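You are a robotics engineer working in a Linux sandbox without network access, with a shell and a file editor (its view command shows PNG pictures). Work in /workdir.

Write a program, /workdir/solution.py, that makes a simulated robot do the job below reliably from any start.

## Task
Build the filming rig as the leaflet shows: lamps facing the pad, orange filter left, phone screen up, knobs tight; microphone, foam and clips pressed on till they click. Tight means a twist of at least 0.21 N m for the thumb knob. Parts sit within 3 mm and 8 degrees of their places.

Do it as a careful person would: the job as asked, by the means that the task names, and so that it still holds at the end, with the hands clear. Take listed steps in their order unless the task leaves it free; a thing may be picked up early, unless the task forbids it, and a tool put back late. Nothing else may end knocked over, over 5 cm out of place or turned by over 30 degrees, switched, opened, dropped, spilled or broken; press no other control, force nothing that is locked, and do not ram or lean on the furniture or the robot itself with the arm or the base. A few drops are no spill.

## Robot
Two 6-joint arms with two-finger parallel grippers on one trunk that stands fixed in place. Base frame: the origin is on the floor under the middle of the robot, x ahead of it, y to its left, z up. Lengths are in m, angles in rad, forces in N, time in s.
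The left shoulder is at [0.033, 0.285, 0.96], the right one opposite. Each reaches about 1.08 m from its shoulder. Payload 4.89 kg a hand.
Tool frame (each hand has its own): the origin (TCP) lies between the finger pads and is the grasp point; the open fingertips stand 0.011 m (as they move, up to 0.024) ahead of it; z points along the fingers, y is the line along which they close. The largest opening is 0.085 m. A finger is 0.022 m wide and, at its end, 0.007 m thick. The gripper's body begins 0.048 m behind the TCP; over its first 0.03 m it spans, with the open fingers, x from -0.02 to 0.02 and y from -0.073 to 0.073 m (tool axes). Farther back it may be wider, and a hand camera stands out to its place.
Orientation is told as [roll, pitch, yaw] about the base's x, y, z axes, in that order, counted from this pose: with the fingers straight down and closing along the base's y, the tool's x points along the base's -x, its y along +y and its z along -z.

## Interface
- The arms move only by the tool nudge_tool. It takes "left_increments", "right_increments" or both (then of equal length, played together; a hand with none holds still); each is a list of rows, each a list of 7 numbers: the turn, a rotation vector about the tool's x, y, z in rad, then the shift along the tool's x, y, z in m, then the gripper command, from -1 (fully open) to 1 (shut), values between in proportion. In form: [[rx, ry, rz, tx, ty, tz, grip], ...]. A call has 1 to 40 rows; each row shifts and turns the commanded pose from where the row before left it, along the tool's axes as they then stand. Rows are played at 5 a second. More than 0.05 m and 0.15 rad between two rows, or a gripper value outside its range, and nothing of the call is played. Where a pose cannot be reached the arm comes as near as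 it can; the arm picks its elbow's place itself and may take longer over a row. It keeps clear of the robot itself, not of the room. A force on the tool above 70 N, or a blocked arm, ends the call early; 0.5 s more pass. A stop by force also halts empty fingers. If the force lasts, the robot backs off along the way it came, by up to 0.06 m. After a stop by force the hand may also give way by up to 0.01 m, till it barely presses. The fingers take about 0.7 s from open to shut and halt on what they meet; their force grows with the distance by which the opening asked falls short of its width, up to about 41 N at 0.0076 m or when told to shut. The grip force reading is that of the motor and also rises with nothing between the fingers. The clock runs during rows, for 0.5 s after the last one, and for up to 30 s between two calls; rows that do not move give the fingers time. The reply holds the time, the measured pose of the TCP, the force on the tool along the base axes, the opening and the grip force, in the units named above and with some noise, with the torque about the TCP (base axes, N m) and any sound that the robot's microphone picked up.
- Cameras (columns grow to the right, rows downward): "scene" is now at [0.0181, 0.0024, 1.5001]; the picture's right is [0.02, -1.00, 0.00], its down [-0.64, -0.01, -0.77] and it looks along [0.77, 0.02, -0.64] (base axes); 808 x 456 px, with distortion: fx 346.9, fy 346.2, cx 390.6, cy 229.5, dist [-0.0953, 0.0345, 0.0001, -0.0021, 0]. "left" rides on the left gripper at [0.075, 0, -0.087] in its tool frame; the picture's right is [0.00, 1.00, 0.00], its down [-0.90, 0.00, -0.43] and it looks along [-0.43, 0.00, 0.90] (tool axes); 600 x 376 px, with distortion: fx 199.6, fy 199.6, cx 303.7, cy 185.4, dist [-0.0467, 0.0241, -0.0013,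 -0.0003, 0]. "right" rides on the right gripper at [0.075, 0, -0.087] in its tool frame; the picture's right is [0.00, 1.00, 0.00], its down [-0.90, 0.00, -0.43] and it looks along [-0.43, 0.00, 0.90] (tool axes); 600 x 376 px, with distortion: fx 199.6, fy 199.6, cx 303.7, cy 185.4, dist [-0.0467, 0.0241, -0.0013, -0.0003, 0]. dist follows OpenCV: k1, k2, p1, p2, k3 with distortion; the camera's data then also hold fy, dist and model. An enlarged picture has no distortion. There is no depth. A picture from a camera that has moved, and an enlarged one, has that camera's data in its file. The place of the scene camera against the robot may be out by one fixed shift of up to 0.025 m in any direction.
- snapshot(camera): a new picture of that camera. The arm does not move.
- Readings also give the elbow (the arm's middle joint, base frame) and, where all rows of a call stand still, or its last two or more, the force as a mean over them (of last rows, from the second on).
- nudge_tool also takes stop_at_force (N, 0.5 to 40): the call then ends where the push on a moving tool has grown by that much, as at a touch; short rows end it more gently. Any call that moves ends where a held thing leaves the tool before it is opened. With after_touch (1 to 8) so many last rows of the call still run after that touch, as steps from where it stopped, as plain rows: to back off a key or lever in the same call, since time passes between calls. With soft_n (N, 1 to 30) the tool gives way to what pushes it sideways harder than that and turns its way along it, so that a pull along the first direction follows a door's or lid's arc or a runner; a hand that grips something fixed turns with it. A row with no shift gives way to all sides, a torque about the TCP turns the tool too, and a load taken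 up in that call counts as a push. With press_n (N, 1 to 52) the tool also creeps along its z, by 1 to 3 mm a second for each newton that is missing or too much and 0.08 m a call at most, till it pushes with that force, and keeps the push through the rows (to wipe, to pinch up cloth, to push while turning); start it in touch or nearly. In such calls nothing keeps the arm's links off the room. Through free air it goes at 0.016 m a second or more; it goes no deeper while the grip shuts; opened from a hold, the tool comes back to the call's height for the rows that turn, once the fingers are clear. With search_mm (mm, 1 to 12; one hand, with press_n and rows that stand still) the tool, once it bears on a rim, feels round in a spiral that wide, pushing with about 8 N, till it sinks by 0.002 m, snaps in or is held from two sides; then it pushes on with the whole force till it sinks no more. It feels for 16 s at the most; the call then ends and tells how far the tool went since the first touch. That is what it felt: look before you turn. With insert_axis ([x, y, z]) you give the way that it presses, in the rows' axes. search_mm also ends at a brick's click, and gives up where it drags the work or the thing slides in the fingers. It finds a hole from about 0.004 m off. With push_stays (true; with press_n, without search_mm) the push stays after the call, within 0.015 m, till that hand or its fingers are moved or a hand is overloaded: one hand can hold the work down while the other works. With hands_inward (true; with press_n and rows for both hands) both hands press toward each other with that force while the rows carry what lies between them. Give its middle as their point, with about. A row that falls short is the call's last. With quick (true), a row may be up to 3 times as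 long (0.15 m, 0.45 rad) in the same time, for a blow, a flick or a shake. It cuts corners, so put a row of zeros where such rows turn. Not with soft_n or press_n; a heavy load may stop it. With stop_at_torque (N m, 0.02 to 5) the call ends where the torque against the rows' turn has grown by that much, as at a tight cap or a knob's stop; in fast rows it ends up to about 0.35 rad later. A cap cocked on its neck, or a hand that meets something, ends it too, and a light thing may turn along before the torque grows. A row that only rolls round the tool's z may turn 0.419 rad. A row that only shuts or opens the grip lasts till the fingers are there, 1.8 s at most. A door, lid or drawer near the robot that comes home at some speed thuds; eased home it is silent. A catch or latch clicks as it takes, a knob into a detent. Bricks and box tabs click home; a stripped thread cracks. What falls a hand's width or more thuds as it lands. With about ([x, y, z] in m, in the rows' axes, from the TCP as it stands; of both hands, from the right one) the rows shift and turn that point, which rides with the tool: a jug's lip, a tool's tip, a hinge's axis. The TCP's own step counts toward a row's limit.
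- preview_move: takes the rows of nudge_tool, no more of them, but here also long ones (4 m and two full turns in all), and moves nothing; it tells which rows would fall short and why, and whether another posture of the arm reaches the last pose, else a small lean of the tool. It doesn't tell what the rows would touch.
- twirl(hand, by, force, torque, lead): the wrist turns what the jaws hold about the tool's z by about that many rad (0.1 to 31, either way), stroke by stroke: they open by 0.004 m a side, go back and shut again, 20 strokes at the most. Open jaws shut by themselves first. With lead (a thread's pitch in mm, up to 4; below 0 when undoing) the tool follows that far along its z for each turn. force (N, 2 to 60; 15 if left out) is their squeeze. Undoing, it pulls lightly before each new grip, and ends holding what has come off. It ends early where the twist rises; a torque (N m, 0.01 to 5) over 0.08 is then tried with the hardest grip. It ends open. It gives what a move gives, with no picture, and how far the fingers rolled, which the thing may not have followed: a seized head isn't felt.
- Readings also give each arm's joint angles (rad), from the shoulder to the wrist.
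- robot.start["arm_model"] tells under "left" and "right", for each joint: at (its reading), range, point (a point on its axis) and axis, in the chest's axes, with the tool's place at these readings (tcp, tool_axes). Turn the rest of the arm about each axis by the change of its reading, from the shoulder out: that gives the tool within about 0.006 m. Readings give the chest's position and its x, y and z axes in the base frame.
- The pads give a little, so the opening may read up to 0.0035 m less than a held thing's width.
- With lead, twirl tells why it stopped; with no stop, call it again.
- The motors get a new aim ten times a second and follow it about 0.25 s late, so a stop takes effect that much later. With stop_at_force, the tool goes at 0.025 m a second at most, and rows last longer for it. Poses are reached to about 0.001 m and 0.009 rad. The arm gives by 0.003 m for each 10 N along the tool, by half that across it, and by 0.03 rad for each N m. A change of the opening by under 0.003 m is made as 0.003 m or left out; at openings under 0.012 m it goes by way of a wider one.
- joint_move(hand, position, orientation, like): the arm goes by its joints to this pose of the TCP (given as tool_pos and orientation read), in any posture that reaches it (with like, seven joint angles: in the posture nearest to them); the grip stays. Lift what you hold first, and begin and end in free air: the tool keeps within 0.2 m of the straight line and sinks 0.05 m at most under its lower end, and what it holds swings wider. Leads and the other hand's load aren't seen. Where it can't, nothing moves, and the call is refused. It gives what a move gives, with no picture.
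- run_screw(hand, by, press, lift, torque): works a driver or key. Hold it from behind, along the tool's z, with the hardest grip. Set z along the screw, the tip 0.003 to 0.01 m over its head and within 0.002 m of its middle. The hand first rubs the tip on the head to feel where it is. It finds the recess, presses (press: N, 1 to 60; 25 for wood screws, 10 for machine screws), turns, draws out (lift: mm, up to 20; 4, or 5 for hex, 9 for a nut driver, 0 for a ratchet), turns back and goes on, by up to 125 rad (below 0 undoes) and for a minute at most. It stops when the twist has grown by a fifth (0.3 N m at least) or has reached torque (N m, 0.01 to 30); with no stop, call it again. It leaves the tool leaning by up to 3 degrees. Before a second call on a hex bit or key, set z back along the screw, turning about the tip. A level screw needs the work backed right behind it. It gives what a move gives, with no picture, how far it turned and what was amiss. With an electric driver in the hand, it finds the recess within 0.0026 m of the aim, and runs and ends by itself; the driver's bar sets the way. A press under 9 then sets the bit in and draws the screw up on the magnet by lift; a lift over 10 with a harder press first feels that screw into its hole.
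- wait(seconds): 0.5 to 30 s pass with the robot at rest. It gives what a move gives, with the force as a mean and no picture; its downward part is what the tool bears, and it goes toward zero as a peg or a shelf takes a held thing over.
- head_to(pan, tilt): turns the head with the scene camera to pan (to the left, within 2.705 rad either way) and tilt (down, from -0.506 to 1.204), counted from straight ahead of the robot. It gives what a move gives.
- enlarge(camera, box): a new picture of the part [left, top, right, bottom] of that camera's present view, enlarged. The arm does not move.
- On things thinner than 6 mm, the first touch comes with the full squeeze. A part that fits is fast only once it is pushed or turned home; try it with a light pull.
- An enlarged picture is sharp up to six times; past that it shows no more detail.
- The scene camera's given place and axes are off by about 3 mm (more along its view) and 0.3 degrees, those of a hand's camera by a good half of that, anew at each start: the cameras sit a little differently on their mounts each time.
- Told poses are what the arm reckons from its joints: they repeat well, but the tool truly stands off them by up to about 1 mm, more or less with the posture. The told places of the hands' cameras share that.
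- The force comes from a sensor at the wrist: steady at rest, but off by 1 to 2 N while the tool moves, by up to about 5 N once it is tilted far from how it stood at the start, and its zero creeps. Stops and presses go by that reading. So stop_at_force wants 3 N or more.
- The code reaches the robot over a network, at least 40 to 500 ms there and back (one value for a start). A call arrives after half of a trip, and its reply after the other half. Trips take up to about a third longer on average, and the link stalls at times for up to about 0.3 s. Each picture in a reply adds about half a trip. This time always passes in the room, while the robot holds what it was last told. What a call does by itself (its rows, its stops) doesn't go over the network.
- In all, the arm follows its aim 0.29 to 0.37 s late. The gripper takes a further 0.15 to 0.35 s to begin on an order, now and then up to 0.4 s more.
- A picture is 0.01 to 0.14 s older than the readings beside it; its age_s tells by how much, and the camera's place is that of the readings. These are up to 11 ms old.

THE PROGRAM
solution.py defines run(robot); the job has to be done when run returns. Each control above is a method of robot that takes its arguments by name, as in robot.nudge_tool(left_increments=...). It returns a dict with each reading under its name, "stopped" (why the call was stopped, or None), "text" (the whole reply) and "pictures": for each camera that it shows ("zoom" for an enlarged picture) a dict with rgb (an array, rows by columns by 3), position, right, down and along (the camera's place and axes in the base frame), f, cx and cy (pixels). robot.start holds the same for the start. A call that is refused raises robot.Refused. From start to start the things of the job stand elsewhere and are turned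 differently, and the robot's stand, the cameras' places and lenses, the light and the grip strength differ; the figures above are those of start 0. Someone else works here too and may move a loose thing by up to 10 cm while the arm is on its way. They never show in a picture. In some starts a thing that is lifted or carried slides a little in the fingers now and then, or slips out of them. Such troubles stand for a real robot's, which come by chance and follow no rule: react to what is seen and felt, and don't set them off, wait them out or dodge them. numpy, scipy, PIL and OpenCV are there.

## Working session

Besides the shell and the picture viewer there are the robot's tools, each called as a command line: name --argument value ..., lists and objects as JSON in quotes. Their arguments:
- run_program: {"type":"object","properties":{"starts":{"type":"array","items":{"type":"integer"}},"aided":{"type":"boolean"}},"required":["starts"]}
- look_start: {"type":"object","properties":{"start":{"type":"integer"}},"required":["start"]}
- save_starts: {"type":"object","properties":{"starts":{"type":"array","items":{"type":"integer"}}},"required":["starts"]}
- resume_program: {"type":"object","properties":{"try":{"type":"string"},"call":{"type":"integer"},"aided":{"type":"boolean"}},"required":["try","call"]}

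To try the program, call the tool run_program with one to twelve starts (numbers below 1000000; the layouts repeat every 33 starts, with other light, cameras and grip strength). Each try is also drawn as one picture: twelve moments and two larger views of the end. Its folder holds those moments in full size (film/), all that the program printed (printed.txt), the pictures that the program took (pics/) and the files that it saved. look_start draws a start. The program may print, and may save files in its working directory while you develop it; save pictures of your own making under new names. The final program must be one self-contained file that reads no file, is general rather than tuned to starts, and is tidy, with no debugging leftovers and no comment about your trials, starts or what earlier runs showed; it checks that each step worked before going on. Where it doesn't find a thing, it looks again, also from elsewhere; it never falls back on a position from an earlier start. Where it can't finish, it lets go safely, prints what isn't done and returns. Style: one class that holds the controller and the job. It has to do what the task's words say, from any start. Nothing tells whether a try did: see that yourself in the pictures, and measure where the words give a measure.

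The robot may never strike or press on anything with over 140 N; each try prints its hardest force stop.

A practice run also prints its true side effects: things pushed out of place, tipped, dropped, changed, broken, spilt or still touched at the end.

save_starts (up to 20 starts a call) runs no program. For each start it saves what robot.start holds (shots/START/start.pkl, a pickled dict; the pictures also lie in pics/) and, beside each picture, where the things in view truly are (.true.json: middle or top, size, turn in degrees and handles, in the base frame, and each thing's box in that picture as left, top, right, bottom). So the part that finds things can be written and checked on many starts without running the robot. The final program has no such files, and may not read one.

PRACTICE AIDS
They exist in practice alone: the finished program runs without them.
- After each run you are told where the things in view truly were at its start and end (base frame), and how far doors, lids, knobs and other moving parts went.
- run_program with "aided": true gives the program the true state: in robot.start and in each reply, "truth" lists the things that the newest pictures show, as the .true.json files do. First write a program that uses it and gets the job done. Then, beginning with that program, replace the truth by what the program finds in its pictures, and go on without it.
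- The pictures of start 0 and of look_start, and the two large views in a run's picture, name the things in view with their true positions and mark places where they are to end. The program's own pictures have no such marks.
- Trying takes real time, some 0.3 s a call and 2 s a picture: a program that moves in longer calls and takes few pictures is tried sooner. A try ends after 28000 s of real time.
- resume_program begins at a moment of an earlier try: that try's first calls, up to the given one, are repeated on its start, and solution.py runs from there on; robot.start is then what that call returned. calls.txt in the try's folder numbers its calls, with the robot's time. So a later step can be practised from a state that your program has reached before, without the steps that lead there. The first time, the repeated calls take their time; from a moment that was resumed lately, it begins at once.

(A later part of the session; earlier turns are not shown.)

```bash
cd /workdir && cat src/a_geom.py src/b_shapes.py src/f_kinds.py
```

```text
"""Builds the overhead filming rig of the leaflet with two arms.

Parts are found by matching solid models to the pictures of the hand cameras. Grips and paths are
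planned against those models, tumbled parts are stood up by regripping, every part is measured
in the hand before it is fitted, and every step is checked by feel and by sight.
Shapes are given in mm, everything else is in m and rad. Poses are 4 x 4 matrices.
"""
from itertools import islice, product
from types import SimpleNamespace as Record

import cv2
import numpy as np
from scipy.spatial import ConvexHull, cKDTree
from scipy.spatial.transform import Rotation

MM = 0.001
X, Y, Z = np.eye(3)
DOWN = np.diag([-1.0, 1.0, -1.0])
TABLE, MAT = 0.74, 0.748
TONES = ("red", "orange", "yellow", "green", "blue", "white", "dark", "black", "hole", "slate", "felt", "brass", "steel")


# ---------------------------------------------------------------- poses

def rot(vector):
    return Rotation.from_rotvec(vector).as_matrix()


def rotvec(matrix):
    return Rotation.from_matrix(matrix).as_rotvec()


def pose(position=(0, 0, 0), turn=None):
    T = np.eye(4)
    T[:3, 3] = position
    if turn is not None:
        T[:3, :3] = turn
    return T


def inv(T):
    out = np.zeros(np.shape(T))
    out[..., :3, :3] = np.swapaxes(T[..., :3, :3], -1, -2)
    out[..., :3, 3] = -np.einsum("...ji,...j->...i", T[..., :3, :3], T[..., :3, 3])
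    out[..., 3, 3] = 1
    return out


def place(T, points):
    """Points carried by one pose or by a stack of poses."""
    points = np.asarray(points, float)
    if points.ndim == 1:
        return T[..., :3, :3] @ points + T[..., :3, 3]
    return points @ np.swapaxes(T[..., :3, :3], -1, -2) + T[..., None, :3, 3]


def shifted(T, offset):
    out = np.array(T)
    out[..., :3, 3] += offset
    return out


def unit(v):
    return v / np.maximum(np.linalg.norm(v, axis=-1, keepdims=True), 1e-12)


def angle(a, b):
    return np.arccos(np.clip(np.sum(unit(a) * unit(b), -1), -1, 1))


def turn_onto(a, b):
    """The smallest rotation that takes direction a to direction b."""
    axis = np.cross(a, b)
    if np.linalg.norm(axis) < 1e-9:
        axis = np.cross(a, X if abs(a[0]) < 0.9 else Y)
    return rot(unit(axis) * angle(a, b))


# ---------------------------------------------------------------- solid models

def box(xs, ys, zs, tone, radius=0.0, pillow=False):
    """A block whose upright edges may be rounded; a pillow is rounded on all edges."""
    if pillow:
        layers = [(radius * (1 - np.cos(a)), radius * (1 - np.sin(a))) for a in np.radians([0, 30, 60, 90])]
        return np.vstack([box((xs[0] + i, xs[1] - i), (ys[0] + i, ys[1] - i), (zs[0] + j, zs[1] - j), tone,
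                              radius - 0.9 * i)[0] for i, j in layers]), tone
    if radius:
        outline = [(cx + radius * np.cos(a), cy + radius * np.sin(a))
                   for k, (cx, cy) in enumerate([(xs[1] - radius, ys[1] - radius), (xs[0] + radius, ys[1] - radius),
                                                 (xs[0] + radius, ys[0] + radius), (xs[1] - radius, ys[0] + radius)])
                   for a in (k + np.array([0, 1 / 3, 2 / 3, 1])) * np.pi / 2]
    else:
        outline = [(x, y) for x in xs for y in ys]
    return np.array([(x, y, z) for x, y in outline for z in zs]) * MM, tone


def lathe(profile, tone, at=(0, 0)):
    """A convex body of revolution from (radius, z) pairs."""
    turns = np.arange(24) * np.pi / 12
    return np.array([(at[0] + r * np.cos(a), at[1] + r * np.sin(a), z) for r, z in profile for a in turns]) * MM, tone


def panel(xs, ys, zs, normal, tone):
    """A rectangular opening or marking on a face; one of the three ranges is a single number."""
    spans = [np.broadcast_to(s, 2) for s in (xs, ys, zs)]
    a, b = [k for k in range(3) if not normal[k]]
    corners = np.tile([float(s[0]) for s in spans], (4, 1))
    corners[[1, 2], a], corners[[2, 3], b] = spans[a][1], spans[b][1]
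    return corners * MM, normal, tone


def disc(radius, z, normal, tone, at=(0, 0)):
    """A round opening or marking on a level face."""
    return lathe([(radius, z)], tone, at)[0], normal, tone


def both(width):
    return -width, width


def span(a, b):
    return min(a, b), max(a, b)


def depths(shape, points):
    """How far each point lies outside of each solid of the shape (below zero: inside)."""
    return np.maximum.reduceat(points @ shape.planes[:, :3].T + shape.planes[:, 3], shape.first, axis=-1)


def hidden(shape, points, eye, shrink=0.25 * MM):
    """Which points have the shape between them and the eye."""
    a = points @ shape.planes[:, :3].T + shape.planes[:, 3] + shrink
    b = (eye - points) @ shape.planes[:, :3].T
    t = -a / np.where(np.abs(b) < 1e-12, 1e-12, b)
    enter = np.maximum.reduceat(np.where(b < -1e-12, t, 0), shape.first, axis=1)
    leave = np.minimum.reduceat(np.where(b < -1e-12, 1, t), shape.first, axis=1)
    return (np.maximum(enter, 0) < np.minimum(leave, 1)).any(1)


def along_edge(a, b, pitch):
    count = max(1, round(np.linalg.norm(b - a) / pitch))
    return a + (b - a) * (np.arange(count)[:, None] + 0.5) / count


def make_shape(solids, marks=(), pitch=2.0):
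    """Planes, edge samples and coloured surface samples of a union of convex solids."""
    pitch *= MM
    hulls = [ConvexHull(points) for points, _ in solids]
    planes = [np.unique(hull.equations.round(7) + 0.0, axis=0) for hull in hulls]
    shape = Record(planes=np.vstack(planes), first=np.cumsum([0] + [len(p) for p in planes[:-1]]),
                   solids=[points for points, _ in solids], pitch=pitch, aspects={})
    shape.corners = np.vstack(shape.solids)
    shape.low, shape.high = shape.corners.min(0), shape.corners.max(0)
    shape.middle = (shape.low + shape.high) / 2
    shape.radius = np.linalg.norm(shape.corners - shape.middle, axis=1).max()
    tones = np.array([tone for _, tone in solids])
    random = np.random.default_rng(0)
    edges, skin = [], []
    for k, hull in enumerate(hulls):
        normals = hull.equations[:, :3]
        for i, corners in enumerate(hull.points[hull.simplices]):
            area = np.linalg.norm(np.cross(corners[1] - corners[0], corners[2] - corners[0])) / 2
            count = int(area / (1.5 * pitch) ** 2 + random.random())
            skin += [(p, normals[i], tones[k]) for p in random.dirichlet([1, 1, 1], count) @ corners]
            for j, other in enumerate(hull.neighbors[i]):
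                n1, n2 = normals[i], normals[other]
                if other < i or n1 @ n2 > 0.9999:
                    continue
                a, b = np.delete(corners, j, 0)
                if np.linalg.norm(b - a) < 0.45 * pitch * random.random():
                    continue
                points = along_edge(a, b, pitch)
                on1, on2 = unit(n1 * (n1 @ n2) - n2), unit(n2 * (n1 @ n2) - n1)
                over1, over2, beyond = (depths(shape, points + 0.1 * MM * v) < 0 for v in (n1 + on1, n2 + on2, n1 + n2))
                for p, c1, c2, c3 in zip(points, over1, over2, beyond):
                    flush = c1.any() != c2.any() and not c3.any()
                    if c1.any() and c2.any() or flush and tones[(c1 | c2).argmax()] <= tones[k]:
                        continue
                    face1, face2 = (n2 if c1.any() else n1), (n1 if c2.any() else n2)
                    edges.append((p, unit(b - a), face1, face2, n1 @ n2 < 0.75, 0.5 if c3.any() else 1.0))
    skin = [s for s in skin if depths(shape, s[0] + 0.1 * MM * s[1]).min() > 0]
    for outline, normal, tone in marks:
        middle = outline.mean(0)
        for a, b in zip(outline, np.roll(outline, -1, 0)):
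            edges += [(p, unit(b - a), normal, normal, True, 1.0) for p in along_edge(a, b, pitch)]
        outward = np.cross(np.roll(outline, -1, 0) - outline, normal)
        outward *= np.sign(np.sum(outward * (outline - middle), 1))[:, None]
        skin = [(p, n, tone if n @ normal > 0.9 and abs((p - middle) @ normal) < MM
                 and (np.sum((p - outline) * outward, 1) < 0).all() else old) for p, n, old in skin]
    shape.edge, shape.tangent, shape.face1, shape.face2, shape.sharp, shape.weight = map(np.array, zip(*edges))
    shape.skin, shape.skin_normal, shape.skin_tone = map(np.array, zip(*[(p, n, TONES.index(t)) for p, n, t in skin]))
    return shape


# Places on the base, whose x runs to the rig's right and y to its back.
PAD_AT, RING_AT, SHOE_AT, SOCKET_AT = (0, -10), (55, 64.3), (85, -50), (110, 30)


def part_shapes():
    """The parts, each with z up as it stands in the rig and its origin under its middle."""
    sides = (-1, 1)
    base = [box(both(134.8), both(84.9), (0, 8), "slate", 2), lathe([(11, 8), (11, 25)], "slate", RING_AT)]
    base_marks = [disc(6.5, 24, Z, "hole", RING_AT)]
    for s in sides:
        shoe, socket = SHOE_AT[0] * s, SOCKET_AT[0] * s
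        base += [box(span(29.85 * s, 33.85 * s), (-69.9, 49.9), (8, 12), "slate"),
                 box(both(29.85), span(PAD_AT[1] + 56.1 * s, PAD_AT[1] + 59.9 * s), (8, 12), "slate"),
                 box((socket - 15.85, socket + 15.85), (14.15, 45.85), (8, 39.5), "slate", 3),
                 box((shoe - 13.55, shoe + 13.55), (-39.8, -36.7), (8, 14.7), "steel")]
        base_marks.append(panel((socket - 10.3, socket + 10.3), (19.7, 40.3), 39, Z, "hole"))
        for t in sides:
            base += [box(span(shoe + 10.5 * t, shoe + 13.55 * t), (-62.2, -39.8), (8, 12.5), "steel"),
                     box(span(shoe + 6.75 * t, shoe + 13.55 * t), (-59.2, -39.8), (12.5, 14.7), "steel")]

    lamp = [box((-16, 10), both(19.85), (9.2, 49), "dark", 2), box(both(6), both(6), (3.1, 9.2), "dark"),
            box(both(10), both(10), (0, 3.1), "steel", 2), box((10, 16.3), both(19.85), (9.2, 12), "dark")]
    lamp += [box((10, 16.3), span(18.1 * s, 19.85 * s), (12, 49), "dark") for s in sides]
    lamp += [box((14.3, 16.3), span(15.1 * s, 18.1 * s), (12, 46), "dark") for s in sides]
    lamp_marks = [panel((-12.1, 0.05), both(14), 49, Z, "hole"), panel(10, both(15.2), (14.7, 46.3), X, "white")]

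    bridge = [box(span(56 * s, 65 * s), both(31.4), (0, 7.5), "red") for s in sides]
    for s in sides:
        bridge += [box(span(65 * s, 124.4 * s), both(13), (0, 7.5), "red", 3),
                   box(both(56), span(21 * s, 31.4 * s), (0, 7.5), "red"),
                   box(span(63.2 * s, 65.9 * s), both(31.4), (7.5, 12.3), "red")]
        for t in sides:
            bridge += [box(span(18.1 * s, 63.2 * s), span(28.7 * t, 31.4 * t), (7.5, 12.3), "red"),
                       box(span(31 * s, 49 * s), span(31.4 * t, 35.9 * t), (0, 3.3), "red")]
    bridge_marks = [disc(4.6, z, n, "hole", (SOCKET_AT[0] * s, 0)) for s in sides for z, n in ((7.5, Z), (0, -Z))]

    def gel(tone):
        return make_shape([box(both(1.55), both(17.45), (0, 42.6), tone), box(both(1.55), both(17.45), (42.6, 52), "black")])

    return {
        "base": make_shape(base, base_marks, 3),
        "pad": make_shape([box(both(29.1), both(55.2), (0, 13), "white", 2.5, True)],
                          [panel(both(27), span(35 * s, 41 * s), 13, Z, "red") for s in sides], 3),
        "microphone": make_shape([lathe([(5, 0), (6, 1), (6, 15)], "steel"), lathe([(8.9, 15), (8.9, 70)], "black"),
                                  lathe([(7.1, 70), (7.1, 85.8), (5.4, 87.6)], "steel")]),
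        "foam": make_shape([lathe([(15, 0), (15, 24), (12, 30), (6, 34)], "red")], [disc(9, 0, -Z, "red")]),
        "lamp": make_shape(lamp, lamp_marks),
        "battery": make_shape([box(both(5.4), both(13.35), (0, 31.2), "white"),
                               box(both(5.4), both(13.35), (31.2, 37.8), "green")]),
        "orange filter": gel("orange"),
        "blue filter": gel("blue"),
        "upright": make_shape([box(both(9.85), both(9.85), (0, 149.7), "steel"),
                               lathe([(4, 149.7), (4, 170.6), (3, 171.6)], "steel")], pitch=3),
        "bridge": make_shape(bridge, bridge_marks, 3),
        "knob": make_shape([lathe([(8, 0), (8, 6.5)], "dark"), lathe([(15.9, 6.5), (15.9, 18.5)], "dark")],
                           [disc(4.2, 18.5, Z, "hole")]),
        "phone": make_shape([box(both(62.5), both(28), (0, 9), "steel", 2.5, True)],
                            [panel(both(59.8), both(25.6), 9, Z, "black")], 3),
        "clip": make_shape([box(both(8), both(35.5), (14.2, 18), "yellow")]
                           + [box(both(8), span(32.3 * s, 35.5 * s), (0, 14.2), "yellow") for s in sides]),
    }


def fixture_shapes():
    """The parts of a hand that its camera sees, and what else stands on the table."""
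    outline = [(s * (5.95 + 5 * np.cos(a)), 6 + 5 * np.sin(a)) for s in (-1, 1) for a in np.radians([0, 30, 60, 90])]
    outline += [(-10.95, -26.35), (10.95, -26.35)]
    tips = [(np.array([(x, s * y, z) for x, z in outline for y in ys]) * MM, tone)
            for s in (-1, 1) for ys, tone in (((42.6, 44.1), "black"), ((44.1, 49.2), "steel"))]

    def stand(x, y, length, width, height):
        return box((x - length / 2, x + length / 2), (y - width / 2, y + width / 2), (8, 8 + height), "brass")

    def tray(side, stands):
        stands += [stand(120, 100 * side, 33, 33, 16), stand(-35, 15 * side, 45, 15, 12)]
        return make_shape([box(both(155), both(140), (0, 8), "brass")] + stands, [panel(both(150), both(135), 8, Z, "felt")], 5)

    wedge = np.array([(x, y, z) for x, z in ((0, 0), (60, 129), (125, 269), (200, 0)) for y in range(-300, 301, 100)]) * MM
    finger = [(np.array([(x, y, z - 11) for x, z in outline for y in (0, 7)]) * MM, "black"),
              box(both(7.5), (7, 14), (-45, -8), "black"), box(both(19.5), (1, 30), (-75, -38), "black")]
    return {"finger": make_shape(finger, pitch=5), "palm": make_shape([box(both(20), both(38), (-130, -48), "black")], pitch=10),
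            "fingertips": make_shape(tips, pitch=1), "leaflet": make_shape([(wedge, "white")], pitch=10),
            "left tray": tray(-1, [stand(x, 100, 12, 18, 10) for x in (-95, 95)]),
            "right tray": tray(1, [stand(110, -90, 26, 26, 14)] + [stand(x, -90, 12, 36, 8) for x in (-90, -10)])}


# ---------------------------------------------------------------- kinds of parts and ways to hold them

ROUND = 18
APPROACH, LIFT, HOVER = 0.045, 0.03, 0.006
REGRIP = 1.0


def make_grips(shape, axis, width, centres, turns):
    """Tool poses on a part for jaws that close along that axis, for each of its like turns; with what each costs.

    A grip is the better the more of the pads it uses and the nearer they are to the part's middle.
    """
    width *= MM
    tip = tip_reach(width)
    ahead = -Z if axis is not Z else -X
    signs = (1, -1) if turns % 2 or axis is Z else (1,)
    poses = np.array([pose(np.array(centre) * MM + turn @ [aside * MM, 0, overlap * MM - tip], turn)
                      for sign in signs for tilt in np.radians(np.arange(0, 360, 15))
                      for turn in [rot(axis * tilt) @ np.c_[np.cross(sign * axis, ahead), sign * axis, ahead]]
                      for centre in centres for aside in (-6, 0, 6) for overlap in (-1, 0.5, 2, 3.5, 5, 7, 10, 14)])
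    pad = np.array([(x * MM, 0, tip - back * MM) for x in range(-9, 10, 3) for back in range(1, 32, 3)])
    touching = np.all([gap_to(shape, np.eye(4), place(poses, pad + side * (width / 2 - 0.7 * MM) * Y), 0.0, MM) < 0
                       for side in (-1, 1)], 0)
    count = np.maximum(touching.sum(1), 1)
    lever = np.sum(place(poses, pad) * touching[..., None], 1) / count[:, None] - shape.middle
    cost = 2 / np.sqrt(count) + np.linalg.norm(lever * [30, 30, 2], axis=1)
    poses, cost = poses[count > 3], cost[count > 3]
    balls = hand_balls(min(width + 4 * MM, FULL_OPEN))
    gaps = gap_to(shape, np.eye(4), place(poses, balls[:, :3]), balls[:, 3], 6 * MM)
    free = (gaps[:, :FINGER_BALLS].min(1) > MM) & (gaps[:, FINGER_BALLS:].min(1) > 2 * MM)
    likes = np.array([pose(turn=rot(Z * 2 * np.pi * k / turns)) for k in range(turns)])
    return likes[:, None] @ poses[free], np.full(free.sum(), width), cost[free]


def part_kinds():
    """What there is to know of each kind of part.

    count: how many there are; turns: how many turns about z look alike; tones: what gives it away;
    ups: which sides may lie upward; stands: which of them it can be put down with;
    jaws: the axes, widths and points by which it can be held.
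    """
    def column(*heights):
        return [(0, 0, z) for z in heights]

    sockets = [(s * SOCKET_AT[0], SOCKET_AT[1], 28) for s in (-1, 1)]
    gel = [(X, 3.1, column(46)), (Y, 34.9, column(46))]
    table = {
        "base": (1, 1, ["slate"], [Z], [], [(X, 31.7, sockets), (Y, 31.7, sockets)]),
        "bridge": (1, 2, ["red"], [Z, -Z], [Z], [(Y, 62.8, column(4)), (Y, 10.4, [(0, -26.2, 4), (0, 26.2, 4)])]),
        "phone": (1, 2, ["black"], [Z], [Z], [(Y, 56, [(x, 0, 4.5) for x in (-28, 0, 28)])]),
        "pad": (1, 2, ["red"], [Z], [Z], [(X, 58.2, [(0, y, 8) for y in (-28, 0, 28)])]),
        "orange filter": (1, 2, ["orange"], [Z, X], [], gel),
        "blue filter": (1, 2, ["blue"], [Z, X], [], gel),
        "upright": (2, 4, [], [Z, X], [X], [(X, 19.7, column(80, 135))]),
        "microphone": (1, ROUND, ["black"], [Z, X], [], [(X, 17.8, column(55))]),
        "clip": (2, 2, ["yellow"], [Z, -Z, X], [Z, X], [(Y, 71, column(10)), (X, 16, column(16)), (Z, 3.8, column(16.1))]),
        "foam": (1, ROUND, ["red"], [Z, -Z, X], [Z, X], [(X, 30, column(15))]),
        "battery": (2, 2, ["green"], [Z, -Z, X, Y], [Z, X, Y],
                    [(X, 10.8, column(19, 32)), (Y, 26.7, column(19, 32)), (Z, 37.8, column(18.9))]),
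        "lamp": (2, 1, ["hole", "dark", "yellow"], [Z, -Z, X, -X, Y, -Y], [Z, X],
                 [(Y, 39.7, [(-3, 0, 25), (-3, 0, 38)]), (X, 32.3, [(0.15, -14, 36), (0.15, 14, 36)])]),
        "knob": (2, ROUND, ["hole", "dark"], [Z, -Z, X], [Z, X], [(X, 31.8, column(12.5))]),
    }
    grounds = {"base": [TABLE], "bridge": [TABLE, MAT, MAT + 0.01], "phone": [TABLE, MAT, MAT + 0.008]}
    shapes, kinds = part_shapes(), {}
    for name, (count, turns, tones, ups, stands, jaws) in table.items():
        grips, widths, costs = zip(*[make_grips(shapes[name], *jaw, turns) for jaw in jaws])
        kinds[name] = Record(name=name, shape=shapes[name], count=count, turns=turns, tones=tones, ups=ups, stands=stands,
                             grounds=grounds.get(name, [TABLE, MAT]), grips=np.concatenate(grips, 1),
                             widths=np.concatenate(widths), costs=np.concatenate(costs))
    return kinds


def leaflet_steps():
    """The leaflet's steps; each is a list of places that may be filled in any order.

    A place has the kind of its part, the place that it is built on, its pose there,
    and the way from that pose to where the part is free.
    """
    def spot(name, kind, host, at, way, yaw=0):
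        return Record(name=name, kind=kind, host=host, at=pose(np.array(at) * MM, rot(Z * yaw)), way=np.array(way) * MM, part=None)

    sides = SIDE.items()
    base = spot("base", "base", None, (0, 0, 0), (0, 0, 0))
    microphone = spot("microphone", "microphone", base, (*RING_AT, 10), (0, 0, 15))
    lamps = [spot(f"{side} lamp", "lamp", base, (s * SHOE_AT[0], SHOE_AT[1], 8), (0, -24, 0), np.pi * (s > 0)) for side, s in sides]
    uprights = [spot(f"{side} upright", "upright", base, (s * SOCKET_AT[0], SOCKET_AT[1], 8), (0, 0, 31.5)) for side, s in sides]
    bridge = spot("bridge", "bridge", base, (0, SOCKET_AT[1], 157.7), (0, 0, 22))
    return [[base], [spot("pad", "pad", base, (*PAD_AT, 8), (0, 0, 4))], [microphone],
            [spot("foam", "foam", microphone, (0, 0, 70), (0, 0, 18))], lamps,
            [spot(f"{side} battery", "battery", lamp, (-6, 0, 23), (0, 0, 26)) for side, lamp in zip(SIDE, lamps)],
            [spot(kind, kind, lamp, (12.15, 0, 12), (0, 0, 37)) for kind, lamp in zip(("orange filter", "blue filter"), lamps)],
            uprights, [bridge],
            [spot(f"{side} knob", "knob", upright, (0, 0, 157.2), (0, 0, 14.5)) for side, upright in zip(SIDE, uprights)],
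            [spot("phone", "phone", bridge, (0, 0, 7.5), (0, 0, 5))],
            [spot(f"{side} clip", "clip", bridge, (40 * s, 0, 3.3), (0, 0, 13.5)) for side, s in sides]]


def part_balls(shape, hold):
    """Small balls on a part's edges and skin, in the frame that the part has this pose in."""
    points = np.vstack([shape.edge[::len(shape.edge) // 70 + 1], shape.skin[::len(shape.skin) // 50 + 1]])
    return np.c_[place(hold, points), np.zeros(len(points))]


def ease(hand, kind, T, ways):
    """What each grip on a part at that pose costs that hand, as far as reach and tilt tell; the hand must also go these ways."""
    tools = T @ kind.grips
    costs = np.full(tools.shape[:2], np.inf)
    upper = tools[..., 2, 2] < -0.3
    room = np.min([reach_room(hand, shifted(tools[upper], way)) for way in ways], 0)
    tilt = np.arccos(np.clip(-tools[upper][:, 2, 2], -1, 1))
    costs[upper] = np.where(room > 0.002, 0.7 * tilt ** 2 + 0.3 * np.clip(1 - room / 0.025, 0, 1), np.inf)
    return costs + kind.costs / 2


def headroom(kind, T):
    """No cost for the grips that keep the hand above the ground that a part at that pose lies on; else no end of it."""
    tools, ground = T @ kind.grips, place(T, kind.shape.corners)[:, 2].min()
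    costs = np.zeros(tools.shape[:2])
    for width in np.unique(kind.widths):
        balls, rows = hand_balls(width), tools[:, kind.widths == width, 2]
        lowest = (rows[..., :3] @ balls[:, :3].T - balls[:, 3]).min(-1) + rows[..., 3]
        costs[:, kind.widths == width] = np.where(lowest > ground + 0.9 * MM, 0, np.inf)
    return costs


def cheapest(costs, extra, goal):
    """The cheapest chain of moves from state 0 to the goal state, given the costs by hand, state and grip.

    Gives its cost and its moves as (hand, grip, from, to).
    """
    left = np.where(np.arange(costs.shape[1]) == goal, 0, np.inf)
    for _ in range(3):
        held = (costs + left[:, None]).min(1)
        left = np.minimum(left, (costs + held[:, None]).min((0, 2)) + extra)
    moves, state = [], 0
    while state != goal and left[0] < np.inf:
        hand, grip = np.unravel_index((costs[:, state] + (costs + left[:, None]).min(1)).argmin(), costs[:, 0].shape)
        moves.append((hand, grip, state, (costs[hand, :, grip] + left).argmin()))
        state = moves[-1][3]
    return left[0], moves
```

```bash
cd /workdir && cat src/c_vision.py src/d_arm.py
```

```text
# ---------------------------------------------------------------- pictures

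def project(view, points):
    """Pixels and depths of points in an undistorted view."""
    local = (points - view.pose[:3, 3]) @ view.pose[:3, :3]
    depth = np.maximum(local[..., 2], 1e-3)
    return local[..., :2] / depth[..., None] * view.f + view.centre, depth


def in_frame(view, pixels, border=2):
    height, width = view.rgb.shape[:2]
    inside = (pixels > border) & (pixels + border < np.array([width - 1, height - 1], np.float32))
    return inside[..., 0] & inside[..., 1]


def unblocked(view, points, others):
    """Which points none of the other things, given as (shape, pose), hide."""
    eye, free = view.pose[:3, 3], np.ones(len(points), bool)
    if not len(points):
        return free
    middle = points.mean(0)
    spread, sight = np.linalg.norm(points - middle, axis=1).max(), eye - middle
    for shape, T in list(others) + view.blockers:
        offset = place(T, shape.middle) - middle
        if np.linalg.norm(offset - sight * np.clip(offset @ sight / (sight @ sight), 0, 1)) < shape.radius + spread:
            back = inv(T)
            free &= ~hidden(shape, place(back, points), place(back, eye), -0.2 * MM)
    return free


def visible_edges(shape, T, view, others=(), most=None):
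    """Indices of the edge samples that the view shows."""
    eye = place(inv(T), view.pose[:3, 3])
    sight = unit(eye - shape.edge)
    front1, front2 = np.sum(sight * shape.face1, 1), np.sum(sight * shape.face2, 1)
    shown = np.where(shape.sharp, np.maximum(front1, front2) > 0.02, front1 * front2 < 0)
    index = np.flatnonzero(shown & (np.abs(np.sum(sight * shape.tangent, 1)) < 0.97))
    index = index[in_frame(view, project(view, place(T, shape.edge[index]))[0], 4)]
    if most and len(index) > most:
        index = index[np.linspace(0, len(index) - 1, most).astype(int)]
    index = index[~hidden(shape, shape.edge[index], eye)]
    return index[unblocked(view, place(T, shape.edge[index]), others)]


def find_edges(view, points, tangents, reach):
    """Looks across each model edge, that far, for the picture's edge.

    Gives the planes through the eye that hold the edges found (as normals) and their contrast.
    """
    pixels, depth = project(view, points)
    along = unit(project(view, points + 0.1 * MM * tangents)[0] - pixels)
    across = along[:, ::-1] * [-1, 1]
    limit = max(2.5, reach * view.f / np.median(depth))
    step = max(0.7, limit / 14)
    steps = np.arange(-int(limit / step) - 2, int(limit / step) + 3) * step
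    image = view.sharp if step < 1.3 else view.soft
    profile = 0
    for slide in np.linspace(-2, 2, 3 if step < 1.3 else 5) * max(1.0, 0.5 * MM * view.f / np.median(depth)):
        grid = ((pixels + slide * along)[:, None] + steps[:, None] * across[:, None]).astype(np.float32)
        profile = profile + cv2.remap(image, grid, None, cv2.INTER_LINEAR, borderMode=cv2.BORDER_REPLICATE)
    slope = np.linalg.norm(profile[:, 2:] - profile[:, :-2], axis=2)
    before, here, after = slope[:, :-2], slope[:, 1:-1], slope[:, 2:]
    contrast = here / profile[:, 2:-2].mean(2) * ((here >= before) & (here > after))
    rows, best = np.arange(len(points)), (np.sqrt(np.minimum(contrast, 0.6)) * np.exp(-0.7 * (steps[2:-2] / limit) ** 2)).argmax(1)
    before, here, after, contrast = before[rows, best], here[rows, best], after[rows, best], contrast[rows, best]
    offset = steps[2:-2][best] + step * 0.5 * (after - before) / np.maximum(2 * here - before - after, 1e-6) * (contrast > 0)
    found = pixels + offset[:, None] * across
    rays = np.c_[(found - view.centre) / view.f, np.ones(len(points))]
    normals = unit(np.cross(rays, np.c_[along, np.zeros(len(points))])) @ view.pose[:3, :3].T
    return normals, contrast


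def match_edges(shape, T, view, reach, others=()):
    index = visible_edges(shape, T, view, others, 500)
    if len(index) < 3:
        return index[:0], np.zeros((0, 3)), np.zeros(0)
    normals, contrast = find_edges(view, place(T, shape.edge[index]), shape.tangent[index] @ T[:3, :3].T, reach)
    return index, normals, np.clip((contrast - 0.03) / 0.12, 0, 1) * shape.weight[index]


def refine(shape, T, views, sigma, others=(), reaches=(3, 2, 1.2, 0.7), axes=np.eye(3), pivot=None):
    """Fits the pose to the edges in the views; sigma is its freedom (three shifts, three turns about the pivot, in axes).

    Gives the pose and the share of the model's edges that the pictures confirm.
    """
    prior, pivot = T, shape.middle if pivot is None else pivot
    stiffness = np.kron(np.eye(2), axes.T) / np.asarray(sigma, float)[:, None]
    support = 0.0
    for reach in np.array(reaches) * MM:
        matches = [match_edges(shape, T, view, reach, others) for view in views]
        index, normals, weights = (np.concatenate(m) for m in zip(*matches))
        if len(index) < 8:
            return T, 0.0
        eyes = np.concatenate([np.tile(v.pose[:3, 3], (len(m[0]), 1)) for v, m in zip(views, matches)])
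        grain = np.linalg.norm(eyes - place(T, shape.edge[index]), axis=1) / np.concatenate(
            [np.full(len(m[0]), v.f) for v, m in zip(views, matches)])
        noise = np.hypot(0.15 * MM, 0.5 * grain)
        for _ in range(4):
            points, middle = place(T, shape.edge[index]), place(T, pivot)
            miss = np.sum((points - eyes) * normals, 1)
            trust = weights / (1 + (miss / np.maximum(0.3 * reach, noise)) ** 2) ** 2 / (4 * noise) ** 2
            J = np.c_[normals, np.cross(points - middle, normals)]
            drift = np.r_[middle - place(prior, pivot), rotvec(T[:3, :3] @ prior[:3, :3].T)]
            move = -np.linalg.solve(J.T @ (J * trust[:, None]) + stiffness.T @ stiffness,
                                    J.T @ (trust * miss) + stiffness.T @ stiffness @ drift)
            T = pose(middle + move[:3], rot(move[3:])) @ shifted(T, -middle)
        support = np.sum(weights * (np.abs(miss) < 3 * noise)) / shape.weight[index].sum()
    return T, support


def tone_maps(level):
    """How well each pixel fits each of the TONES: 50 for a good fit, -50 for none."""
    def within(value, low, high, blur):
        return np.clip(np.minimum(value - low, high - value) / blur, -1, 1)

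    red, blue = (np.log((level[..., k] - 10) / (level[..., 1] - 10)) for k in (0, 2))
    light = level.max(2) - 20
    light /= max(np.percentile(light, 80), 120)
    grey = np.minimum(within(red, -0.3, 0.16, 0.06), within(blue, -0.1, 0.4, 0.06))
    cool = np.minimum(within(blue - red, 0.02, 0.7, 0.1), within(light, 0.25, 9, 0.15))
    ripple = cv2.blur(np.abs(level[..., 1] / cv2.GaussianBlur(level[..., 1], (0, 0), 2) - 1), (5, 5))
    smooth = np.maximum(within(cv2.erode(ripple, np.ones((7, 7))), -9, 0.012, 0.005), -0.5)
    fits = {
        "red": (within(red, 0.36, 9, 0.12), within(blue, -0.35, 9, 0.1)),
        "orange": (within(red, 0.33, 1.1, 0.1), within(blue, -9, -0.55, 0.15)),
        "yellow": (within(red + blue, -9, -0.22, 0.15), within(red, -0.12, 0.33, 0.06)),
        "green": (within(red, -9, -0.22, 0.12), within(blue, -9, 0.0, 0.06)),
        "blue": (within(red, -9, -0.36, 0.12), within(blue, 0.05, 9, 0.06)),
        "white": (within(red - blue, -0.15, 0.14, 0.08), within(red, -0.1, 0.1, 0.06), 0.6 * within(light, 0.4, 9, 0.4)),
        "dark": (grey, np.maximum(within(light, -9, 0.7, 0.3), -0.3), smooth),
        "black": (grey, within(light, -9, 0.42, 0.25)),
        "hole": (2 * within(light, -9, 0.2, 0.12),),
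        "slate": (cool,),
        "felt": (cool,),
        "brass": (within(red - blue, 0.15, 9, 0.15),),
        "steel": (0.3 * within(red - blue, -0.3, 0.35, 0.1),),
    }
    return (50 * np.stack([np.min(fits[tone], 0) for tone in TONES], -1)).astype(np.int8)


def grain_map(level):
    """The direction of clear edges at each pixel, as cosine and sine of twice its angle, weighted from 0 to 1."""
    dx, dy = (cv2.Sobel(level, -1, k, 1 - k) / level.mean(2, keepdims=True) / 8 for k in (1, 0))
    xx, yy, xy = (dx * dx).sum(2), (dy * dy).sum(2), (dx * dy).sum(2)
    grain = cv2.GaussianBlur(np.dstack([yy - xx, -2 * xy]), (0, 0), 1.2)
    grain /= np.maximum(np.linalg.norm(grain, axis=2), cv2.GaussianBlur(xx + yy, (0, 0), 4) + 0.002)[..., None]
    return grain


def make_view(picture, camera, blockers=()):
    """An undistorted picture with its camera's pose, prepared for matching."""
    level = picture["rgb"].astype(np.float32) + 20
    view = Record(rgb=picture["rgb"], pose=camera, f=float(picture["f"]), centre=np.array([picture["cx"], picture["cy"]]) - 0.5,
                  sharp=cv2.GaussianBlur(level, (0, 0), 0.7), soft=cv2.GaussianBlur(level, (0, 0), 1.5),
                  blockers=list(blockers), free=np.ones(level.shape[:2], np.uint8))
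    view.tones, view.grain = tone_maps(view.sharp), grain_map(view.sharp)
    for shape, T in blockers:
        cover(view, shape.solids, T)
    return view


def cover(view, solids, T):
    """Marks the pixels that these solids account for."""
    for points in solids:
        pixels, depth = project(view, place(T, points))
        if np.sum(depth > 0.02) > 2:
            cv2.fillConvexPoly(view.free, cv2.convexHull(pixels[depth > 0.02].round().astype(np.int32)), 0)


def told_pose(picture):
    axes = np.array([picture["right"], picture["down"], picture["along"]], float).T
    return pose(picture["position"], Rotation.from_matrix(axes).as_matrix())


# ---------------------------------------------------------------- arms and hands

SIDE = {"left": -1.0, "right": 1.0}
SHOULDER = np.array([0.06, -0.42, 0.96])
UPPER_ARM, FOREARM, OFFSET, WRIST, HAND = 0.425, 0.392, 0.134, 0.1, 0.242
FULL_OPEN = 0.085


def joints_of(hand, T):
    """Elbow-up joint angles for tool poses, and the wrist's distance from the shoulder."""
    mirror = np.array([1, SIDE[hand], 1])
    x, z = T[..., :3, 0] * mirror, T[..., :3, 2] * mirror
    wrist = T[..., :3, 3] * mirror - SHOULDER - HAND * z
    q1 = np.arctan2(wrist[..., 1], wrist[..., 0]) - np.arcsin(np.minimum(OFFSET / np.hypot(wrist[..., 0], wrist[..., 1]), 1))
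    out = np.stack([np.cos(q1), np.sin(q1), 0 * q1], -1)
    inward = np.cross(Z, out)
    link = unit(np.cross(z, inward))
    end = wrist - WRIST * link
    ahead, up = np.sum(end * out, -1), end[..., 2]
    stretch = np.hypot(ahead, up)
    q3 = np.arccos(np.clip((stretch ** 2 - UPPER_ARM ** 2 - FOREARM ** 2) / (2 * UPPER_ARM * FOREARM), -1, 1))
    q2 = np.arctan2(ahead, up) - np.arctan2(FOREARM * np.sin(q3), UPPER_ARM + FOREARM * np.cos(q3))
    q4 = q2 + q3 + np.pi / 2 - np.arctan2(np.sum(link * out, -1), link[..., 2])
    q6 = np.arctan2(np.sum(np.cross(x, link) * z, -1), -np.sum(link * x, -1))
    return np.stack([q1, q2, q3, q4, angle(z, -inward), q6], -1), stretch


def arm_at(hand, q):
    """Tool poses for joint angles, and the centres of balls that cover the arm's links."""
    q1, q2, q3, q4, q5, q6 = (q[..., k, None] for k in range(6))
    out = np.concatenate([np.cos(q1), np.sin(q1), 0 * q1], -1)
    inward = np.cross(Z, out)

    def slope(a):
        return np.sin(a) * out + np.cos(a) * Z

    elbow = SHOULDER + UPPER_ARM * slope(q2)
    end = elbow + FOREARM * slope(q2 + q3)
    link = slope(q2 + q3 - q4 + np.pi / 2)
    knuckle = end + OFFSET * inward
    wrist = knuckle + WRIST * link
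    z = np.sin(q5) * slope(q2 + q3 - q4 + np.pi) - np.cos(q5) * inward
    x = -np.cos(q6) * link - np.sin(q6) * np.cross(z, link)
    mirror = np.array([1, SIDE[hand], 1])
    T = np.zeros(q.shape[:-1] + (4, 4))
    T[..., :3, :] = np.stack([x * mirror, np.cross(z * mirror, x * mirror), z * mirror, (wrist + HAND * z) * mirror], -1)
    T[..., 3, 3] = 1
    balls = [end + (elbow - end) * k for k in (0, 0.15, 0.3, 0.5)] + [end - 0.02 * inward, end + 0.065 * inward]
    balls += [knuckle - 0.02 * link, knuckle + 0.04 * link, wrist - 0.02 * z, wrist + 0.04 * z]
    return T, np.stack(balls, -2) * mirror


LINK_RADIUS = 0.056


def reach_room(hand, T):
    """How far tool poses are from the limits of the arm, in m or its like (below zero: beyond)."""
    q, stretch = joints_of(hand, T)
    return np.min([0.812 - stretch, stretch - 0.3, 0.15 * (3.0 - np.abs(q[..., 5])),
                   0.15 * (1.2 - np.abs(q[..., 4] - np.pi / 2))], 0)


def tip_reach(opening):
    """How far the fingertips stand ahead of the tool's origin."""
    return np.sqrt(0.0575 ** 2 - (opening / 2 - 0.0055) ** 2) - 0.033


def hand_balls(opening):
    """Balls (x, y, z, radius) that cover the hand; the first FINGER_BALLS are its fingertips."""
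    half, tip = opening / 2 / MM, tip_reach(opening) / MM
    finger = [(x, half + y, tip - z, 0) for x, z in ((-10, 0), (0, 0), (10, 0), (-11, 2), (11, 2)) for y in (0, 7.3)]
    finger += [(x, half + 3.7, tip - z, 3.7) for x in (-7.3, 0, 7.3) for z in (4, 11, 18, 26, 33)]
    finger += [(x, half + 9.5, tip - z, 4) for x in (-3.5, 3.5) for z in (12, 21, 30)]
    inner, outer = np.array([half + 7.5, tip - 45]), np.array([half + 24, tip - 51])
    links = [(x, *(inner + k * ([13, -89] - inner)), 8) for x in (-11, 0, 11) for k in (0, 0.3, 0.6)]
    links += [(x, *(outer + k * ([64, -70 - 0.26 * opening / MM] - outer)), 9)
              for x in (-6, 6) for k in (0, 0.25, 0.5, 0.75, 1)]
    links += [(0, half + 14, tip - 42, 9), (0, 45, -92, 14)]
    fingers = [(x, s * y, z, r) for group in (finger, links) for s in (-1, 1) for x, y, z, r in group]
    body = [(0, y, z, r) for y, z, r in ((-10, -70, 21), (10, -70, 21), (-18, -92, 28), (18, -92, 28))]
    body += [(0, 0, z, 42) for z in (-125, -150, -175)] + [(-38, y, z, 19) for y in (-8, 8) for z in (-98, -116)]
    body += [(84, 0, -106, 25), (60, 0, -118, 12)]
    return np.array(fingers + body) * MM


FINGER_BALLS = 62
HAND_MIDDLE, HAND_RADIUS = np.array([0, 0, -0.09]), 0.135


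def line(A, B, step=0.02):
    """Poses on the straight way from A to B, without A."""
    shift, turn = B[:3, 3] - A[:3, 3], rotvec(B[:3, :3] @ A[:3, :3].T)
    count = int(max(np.linalg.norm(shift) / step, np.linalg.norm(turn) / (5 * step))) + 1
    return np.array([pose(A[:3, 3] + k * shift, rot(k * turn) @ A[:3, :3]) for k in np.arange(1, count + 1) / count])


def swing(hand, A, B):
    """Poses on the way from A to B by the joints, without A; it starts and ends gently."""
    qa, qb = joints_of(hand, A)[0], joints_of(hand, B)[0]
    probe = arm_at(hand, np.linspace(qa, qb, 21))[0]
    steps = inv(probe[:-1]) @ probe[1:]
    count = int(26 * max(np.linalg.norm(steps[:, :3, 3], axis=1).max() / 0.045,
                         np.linalg.norm(rotvec(steps[:, :3, :3]), axis=1).max() / 0.14)) + 1
    share = np.arange(1, count + 1) / count
    share -= 0.045 * np.sin(2 * np.pi * share)
    return np.concatenate([arm_at(hand, qa + share[:-1, None] * (qb - qa))[0], B[None]])


def raised(hand, T, height):
    """The pose that much higher, drawn in toward the shoulder as far as reach demands."""
    inward = unit((SHOULDER * [1, SIDE[hand], 1] - T[:3, 3]) * [1, 1, 0])
    options = np.array([shifted(T, height * Z + back * inward) for back in np.arange(0, 0.3, 0.01)])
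    return options[np.argmax(reach_room(hand, options) >= min(0.004, reach_room(hand, T)))]


def gap_to(shape, T, points, radii, far=0.05):
    """The distance of each ball from a thing, counted up to far."""
    local = place(inv(T), points)
    gaps = np.linalg.norm(np.maximum(np.maximum(shape.low - local, local - shape.high), 0), axis=-1) - radii
    near = gaps < far
    exact = depths(shape, local[near]).min(-1) - np.broadcast_to(radii, gaps.shape)[near]
    gaps[near] = np.where(exact + np.broadcast_to(radii, gaps.shape)[near] > 0, np.maximum(exact, gaps[near]), exact)
    return np.minimum(gaps, far)
```

```bash
cd /workdir && cat src/m_class.py
```

```text
# ---------------------------------------------------------------- the robot and its job

PARKED = {name: pose((0.42, -0.42 * side, 1.1), DOWN) for name, side in SIDE.items()}


class Trouble(Exception):
    """A step did not work out."""


class RigBuilder:
    """Controls the robot and does the job."""

    def __init__(self, robot):
        self.robot, self.reply = robot, robot.start
        self.kinds, self.models = part_kinds(), fixture_shapes()
        self.things, self.fixtures, self.hands = [], [], {}
        self.wall, self.steps = 0.65, leaflet_steps()
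        for name in SIDE:
            hand = self.hands[name] = Record(name=name, gap=FULL_OPEN, load=None, calibrated=False, lens=robot.start["pictures"][name])
            hand.aim = self.measured(hand)
            hand.mount = hand.told_mount = inv(hand.aim) @ told_pose(hand.lens)

    # ------------------------------------------------------------ moving

    def reading(self, hand, name):
        return np.array(self.reply[f"{hand.name}_{name}"], float)

    def measured(self, hand):
        turn = Rotation.from_euler("xyz", self.reading(hand, "orientation")).as_matrix()
        return pose(self.reading(hand, "tool_pos"), turn @ DOWN)

    def play(self, hand, poses, rest=2, **options):
        """Sends the hand through the poses and lets it come to rest. Tells whether it went all the way."""
        chain = np.array([hand.aim, *poses] + [poses[-1] if len(poses) else hand.aim] * rest)
        steps = inv(chain[:-1]) @ chain[1:]
        rows = np.c_[rotvec(steps[:, :3, :3]), steps[:, :3, 3], np.full(len(steps), 1 - 2 * hand.gap / FULL_OPEN)]
        for chunk in np.array_split(rows.round(7), -(-len(rows) // 40)):
            self.reply = self.robot.nudge_tool(**{hand.name + "_increments": chunk.tolist()}, **options)
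            log("   play", hand.name, len(chunk), options, brief(self, hand, chain[-1]))  #D
            if self.reply["stopped"]:
                break
        here = self.measured(hand)
        miss = np.linalg.norm(here[:3, 3] - chain[-1, :3, 3])
        hand.aim = here if self.reply["stopped"] or miss > 1.5 * MM else chain[-1]
        return not self.reply["stopped"] and miss < 4 * MM

    def creep(self, hand, goal, force, step):
        """Goes straight to the goal in steps of that length, but stops at a touch. Tells whether it got there."""
        return self.play(hand, line(hand.aim, goal, step), stop_at_force=force)

    def set_gap(self, hand, gap):
        hand.gap = float(np.clip(gap, 0, FULL_OPEN))
        self.play(hand, [], 1)

    def opening(self, hand):
        return float(np.clip(self.reading(hand, "opening"), 0, FULL_OPEN))

    def obstacles(self, without=None):
        return [thing for thing in self.things + self.fixtures if thing is not without and thing.pose is not None]

    def clearance(self, hand, poses, balls, obstacles=None, far=0.03):
        """For each pose, how near the arm and the balls that ride on its tool come to anything, counted up to far."""
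        links = arm_at(hand.name, joints_of(hand.name, poses)[0])[1]
        points = np.concatenate([place(poses, balls[:, :3]), links], 1)
        radii = np.r_[balls[:, 3], np.full(links.shape[1], LINK_RADIUS)]
        gaps = np.minimum((np.minimum(points[..., 2] - TABLE, self.wall - points[..., 1]) - radii).min(1), far)
        lows, highs = (points - radii[:, None]).min(1) - far, (points + radii[:, None]).max(1) + far
        for thing in self.obstacles(hand.load) if obstacles is None else obstacles:
            corners = place(thing.pose, thing.shape.corners)
            near = (lows < corners.max(0)).all(1) & (highs > corners.min(0)).all(1) & (gaps > -0.005)
            gaps[near] = np.minimum(gaps[near], gap_to(thing.shape, thing.pose, points[near], radii, far).min(1))
        return gaps

    def outline(self, hand):
        """Balls that cover the hand as it is now, with what it holds."""
        balls = hand_balls(self.opening(hand))
        return np.vstack([balls, part_balls(hand.load.shape, hand.hold)]) if hand.load else balls

    def route(self, hand, goal):
        """A way to the goal that rises, swings over all things and sinks again; None if there is none."""
        balls = self.outline(hand)

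        def ramps(T):
            least = min(self.clearance(hand, T[None], balls)[0] - 1.5 * MM, 10 * MM)
            for height in (0, 0.03, 0.07, 0.12, 0.18, 0.26):
                poses = np.concatenate([T[None], line(T, raised(hand.name, T, height), 0.025)]) if height else T[None]
                if self.clearance(hand, poses, balls).min() >= least:
                    yield height, poses

        ups, downs = list(ramps(hand.aim)), list(ramps(goal))
        for (_, up), (_, down) in sorted(product(ups, downs), key=lambda pair: pair[0][0] + pair[1][0]):
            across = swing(hand.name, up[-1], down[-1])
            checked = np.concatenate([up[-1:], across])
            lowest = (place(checked, balls[:, :3])[..., 2] - balls[:, 3]).min()
            if lowest > TABLE + 0.065 and self.clearance(hand, checked, balls).min() > 0.018:
                return np.concatenate([up[1:], across, down[::-1][1:]])
        return None

    def clear_way(self, hand):
        """Takes the other hand out of this one's way."""
        for other in self.hands.values():
            if other is not hand and np.linalg.norm(other.aim[:3, 3] - PARKED[other.name][:3, 3]) > 0.02:
                self.follow(other, PARKED[other.name])

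    def travel(self, hand, goal):
        """Takes the hand to the goal through free air."""
        self.clear_way(hand)
        self.follow(hand, goal)

    def follow(self, hand, goal):
        way = self.route(hand, goal)
        if way is None:
            raise Trouble("no free way for the arm")
        if not self.play(hand, way):
            raise Trouble("the arm was held up on its way")

    # ------------------------------------------------------------ looking

    def shoot(self, hand, point, radius):
        """An enlarged picture of the surroundings of a point, from where the hand is."""
        lens = hand.lens
        seen = place(inv(hand.aim @ hand.mount), point)
        ray = seen[:2] / seen[2]
        middle = lens["f"] * ray * (1 + lens["dist"][0] * (ray @ ray) + lens["dist"][1] * (ray @ ray) ** 2)
        size = np.array(lens["rgb"].shape[1::-1])
        half = size / 2 * np.clip(2 * lens["f"] * radius / seen[2] / size[1], 0.167, 1)
        middle = np.clip(middle + [lens["cx"], lens["cy"]], half, size - half)
        picture = self.robot.enlarge(camera=hand.name, box=np.r_[middle - half, middle + half].tolist())["pictures"]["zoom"]
        tool = told_pose(picture) @ inv(hand.told_mount)
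        gap = self.opening(hand)
        blockers = [(self.models["finger"], tool @ pose((0, side * gap / 2, tip_reach(gap)), rot(Z * np.pi * (side < 0))))
                    for side in (-1, 1)] + [(self.models["palm"], tool)]
        view = make_view(picture, tool @ hand.mount, blockers)
        view.tool = tool
        return view

    def calibrate(self, hand):
        """Finds how the hand's camera really sits, from where it sees the open fingertips."""
        view = self.shoot(hand, place(hand.aim, -0.002 * Z), 0.04)
        view.blockers = []
        T, support = refine(self.models["fingertips"], view.tool, [view], [0.003] * 3 + [0.004] * 3, reaches=(5, 4, 3, 2, 1.2, 0.7, 0.4))
        log("calibrate", hand.name, support, 1000 * (inv(T) @ view.pose - hand.mount)[:3, 3])  #D
        if support > 0.6:
            hand.mount = inv(T) @ view.pose
        return support > 0.6

    def vantages(self, hand, point, distance, sight, upright=0.0):
        """Tool poses from which the camera sees the point along about that sight, best first.

        With upright the picture's long side is kept across the table.
        """
        leans = [rot(np.radians(lean) * rot(Z * np.radians(way)) @ X)
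                 for lean in (0, 10, 20, 30, 40, 50) for way in (range(0, 360, 30) if lean else [0])]
        ray = hand.mount[:3, :3] @ unit(np.array([0, -0.33, 1]))
        spins = rot(np.radians(np.arange(0, 360, 20))[:, None] * Z) @ DOWN @ turn_onto(ray, Z)
        poses = np.tile(np.eye(4), (len(leans) * len(spins), 1, 1))
        poses[:, :3, :3] = (np.array(leans)[:, None] @ spins).reshape(-1, 3, 3)
        sights = poses[:, :3, :3] @ ray
        poses[:, :3, 3] = point - distance * sights - poses[:, :3, :3] @ hand.mount[:3, 3]
        journey = np.abs(joints_of(hand.name, poses)[0] - joints_of(hand.name, hand.aim)[0]).max(1)
        cost = angle(sights, sight) + 0.1 * journey + upright * np.abs(poses[:, 0, 1])
        order = np.argsort(cost)
        poses = poses[order[reach_room(hand.name, poses[order]) > 0.005]]
        for batch in np.array_split(poses, len(poses) // 40 + 1):
            yield from batch[self.clearance(hand, batch, self.outline(hand)) > 0.02]

    def survey(self):
        """Overlapping pictures of the whole working area."""
        views = []
        for name, columns in (("right", (-0.44, -0.2, 0.04)), ("left", (0.27, 0.5))):
            hand = self.hands[name]
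            for row, x in enumerate((0.66, 0.82, 0.98)):
                for y in columns[::(-1) ** row]:
                    point = np.array([x, y, TABLE])
                    self.travel(hand, next(self.vantages(hand, point, 0.4, -Z, 0.7)))
                    hand.calibrated = hand.calibrated or self.calibrate(hand)
                    views.append(self.shoot(hand, point, 0.14))
        return views

    def find_furniture(self, views):
        """Finds the trays with their holders and the leaflet, and from them the table's front edge and the wall."""
        for name, side in SIDE.items():
            shape, T = self.models[name + " tray"], tray_pose(views, np.array([0.83, 0.06 - 0.305 * side, TABLE]))
            T = refine(shape, T, views, [0.002, 0.002, 1e-5, 1e-5, 1e-5, 0.01])[0]
            self.fixtures.append(Record(shape=shape, pose=T))
        left, right = (tray.pose for tray in self.fixtures)
        self.middle = (left[:3, 3] + right[:3, 3]) / 2
        self.front, self.wall = self.middle[0] - 0.195, self.middle[1] + 0.61
        self.fixtures.append(Record(shape=self.models["leaflet"], pose=leaflet_pose(views, self.middle)))
        self.holders = {"upright": [left @ pose((0.12, -0.1, 0.008)), right @ pose((0.12, 0.1, 0.008))],
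                        "microphone": [right @ pose((0.11, -0.09, 0.008))],
                        "orange filter": [left @ pose((-0.035, -0.015, 0.008), rot(Z * np.pi / 2))],
                        "blue filter": [right @ pose((-0.035, 0.015, 0.008), rot(Z * np.pi / 2))]}
        for view in views:
            self.mask(view, self.fixtures)

    def mask(self, view, things):
        """Marks what these things and the wall hide in the view; parts may lie on the plates of trays and base."""
        for thing in things:
            cover(view, thing.shape.solids[int(thing.shape.radius > 0.15):] or thing.shape.solids, thing.pose)
        cover(view, [np.array(list(product(xs, ys, [0]))) for xs, ys in (((-0.4, 0, 0.4), (0.635, 0.9)), ((-0.5, -0.2), (0.4, 0.9)))],
              pose(self.middle))

    def take_stock(self, views):
        """Finds all parts in the views, the most telling ones first."""
        area = self.middle[:2] + [[-0.22, -0.57], [0.24, 0.57]]
        for kind in self.kinds.values():
            if kind.name == "lamp":
                for view in views:
                    cover(view, self.base.shape.solids, self.base.pose)
            for number in range(kind.count):
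                T, share = None, 0.0
                if kind.name in self.holders:
                    T, share = best_fit(kind.shape, scatter(kind.shape, self.holders[kind.name][number][None], 3), views, [Z], 0.01, [MAT])
                spots = [spot for tone in kind.tones for spot in likely_spots(views, tone, 0.8 * kind.shape.radius, area, 4)]
                if share < 0.15 and spots:
                    T, share = search(kind, views, spots)
                self.things.append(Record(kind=kind, shape=kind.shape, pose=T, share=share, fitted=False))
                self.base = self.things[0]
                for view in views:
                    self.mask(view, self.things[-1:])

    def others(self, thing):
        """The things around this one, as they may hide it."""
        return [(other.shape, other.pose) for other in self.obstacles(thing)
                if not any(other is hand.load for hand in self.hands.values())]

    def look_around(self, hand, point, radius, distance, count, lean=0.45):
        """Pictures of a place from several sides."""
        views, outward = [], unit((point - SHOULDER * [1, SIDE[hand.name], 1]) * [1, 1, 0])
        for way in np.linspace(-1.3, 1.3, count):
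            sight = rot(lean * np.cross(rot(way * Z) @ outward, Z)) @ -Z
            for goal in islice(self.vantages(hand, point, distance, sight), 6):
                if self.route(hand, goal) is not None:
                    self.travel(hand, goal)
                    views.append(self.shoot(hand, point, radius))
                    break
        return views

    def nearest_hand(self, point):
        return self.hands["left" if point[1] > 0 else "right"]

    def inspect(self, thing):
        """Looks closely at a loose part and finds how it lies. Tells whether it is there."""
        shape, point = thing.shape, place(thing.pose, thing.shape.middle)
        views = self.look_around(self.nearest_hand(point), point, shape.radius + 0.015, max(0.19, 2 * shape.radius + 0.03), 2)
        for view in views:
            self.mask(view, [other for other in self.obstacles(thing) if not other.shape.high[2] > 0.1])
        T, share = search(thing.kind, views, [point], 3)
        T, support = refine(shape, T, views, [0.002] * 3 + [0.03] * 3, self.others(thing), (2, 1.2, 0.7, 0.5))
        log("inspect", thing.kind.name, "share %.2f support %.2f" % (share, support), moved(thing.pose, T, shape), lying(T, shape)); show("inspect", views, [(shape, T)])  #D
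        if support > 0.35:
            thing.pose = T
        return support > 0.35
```

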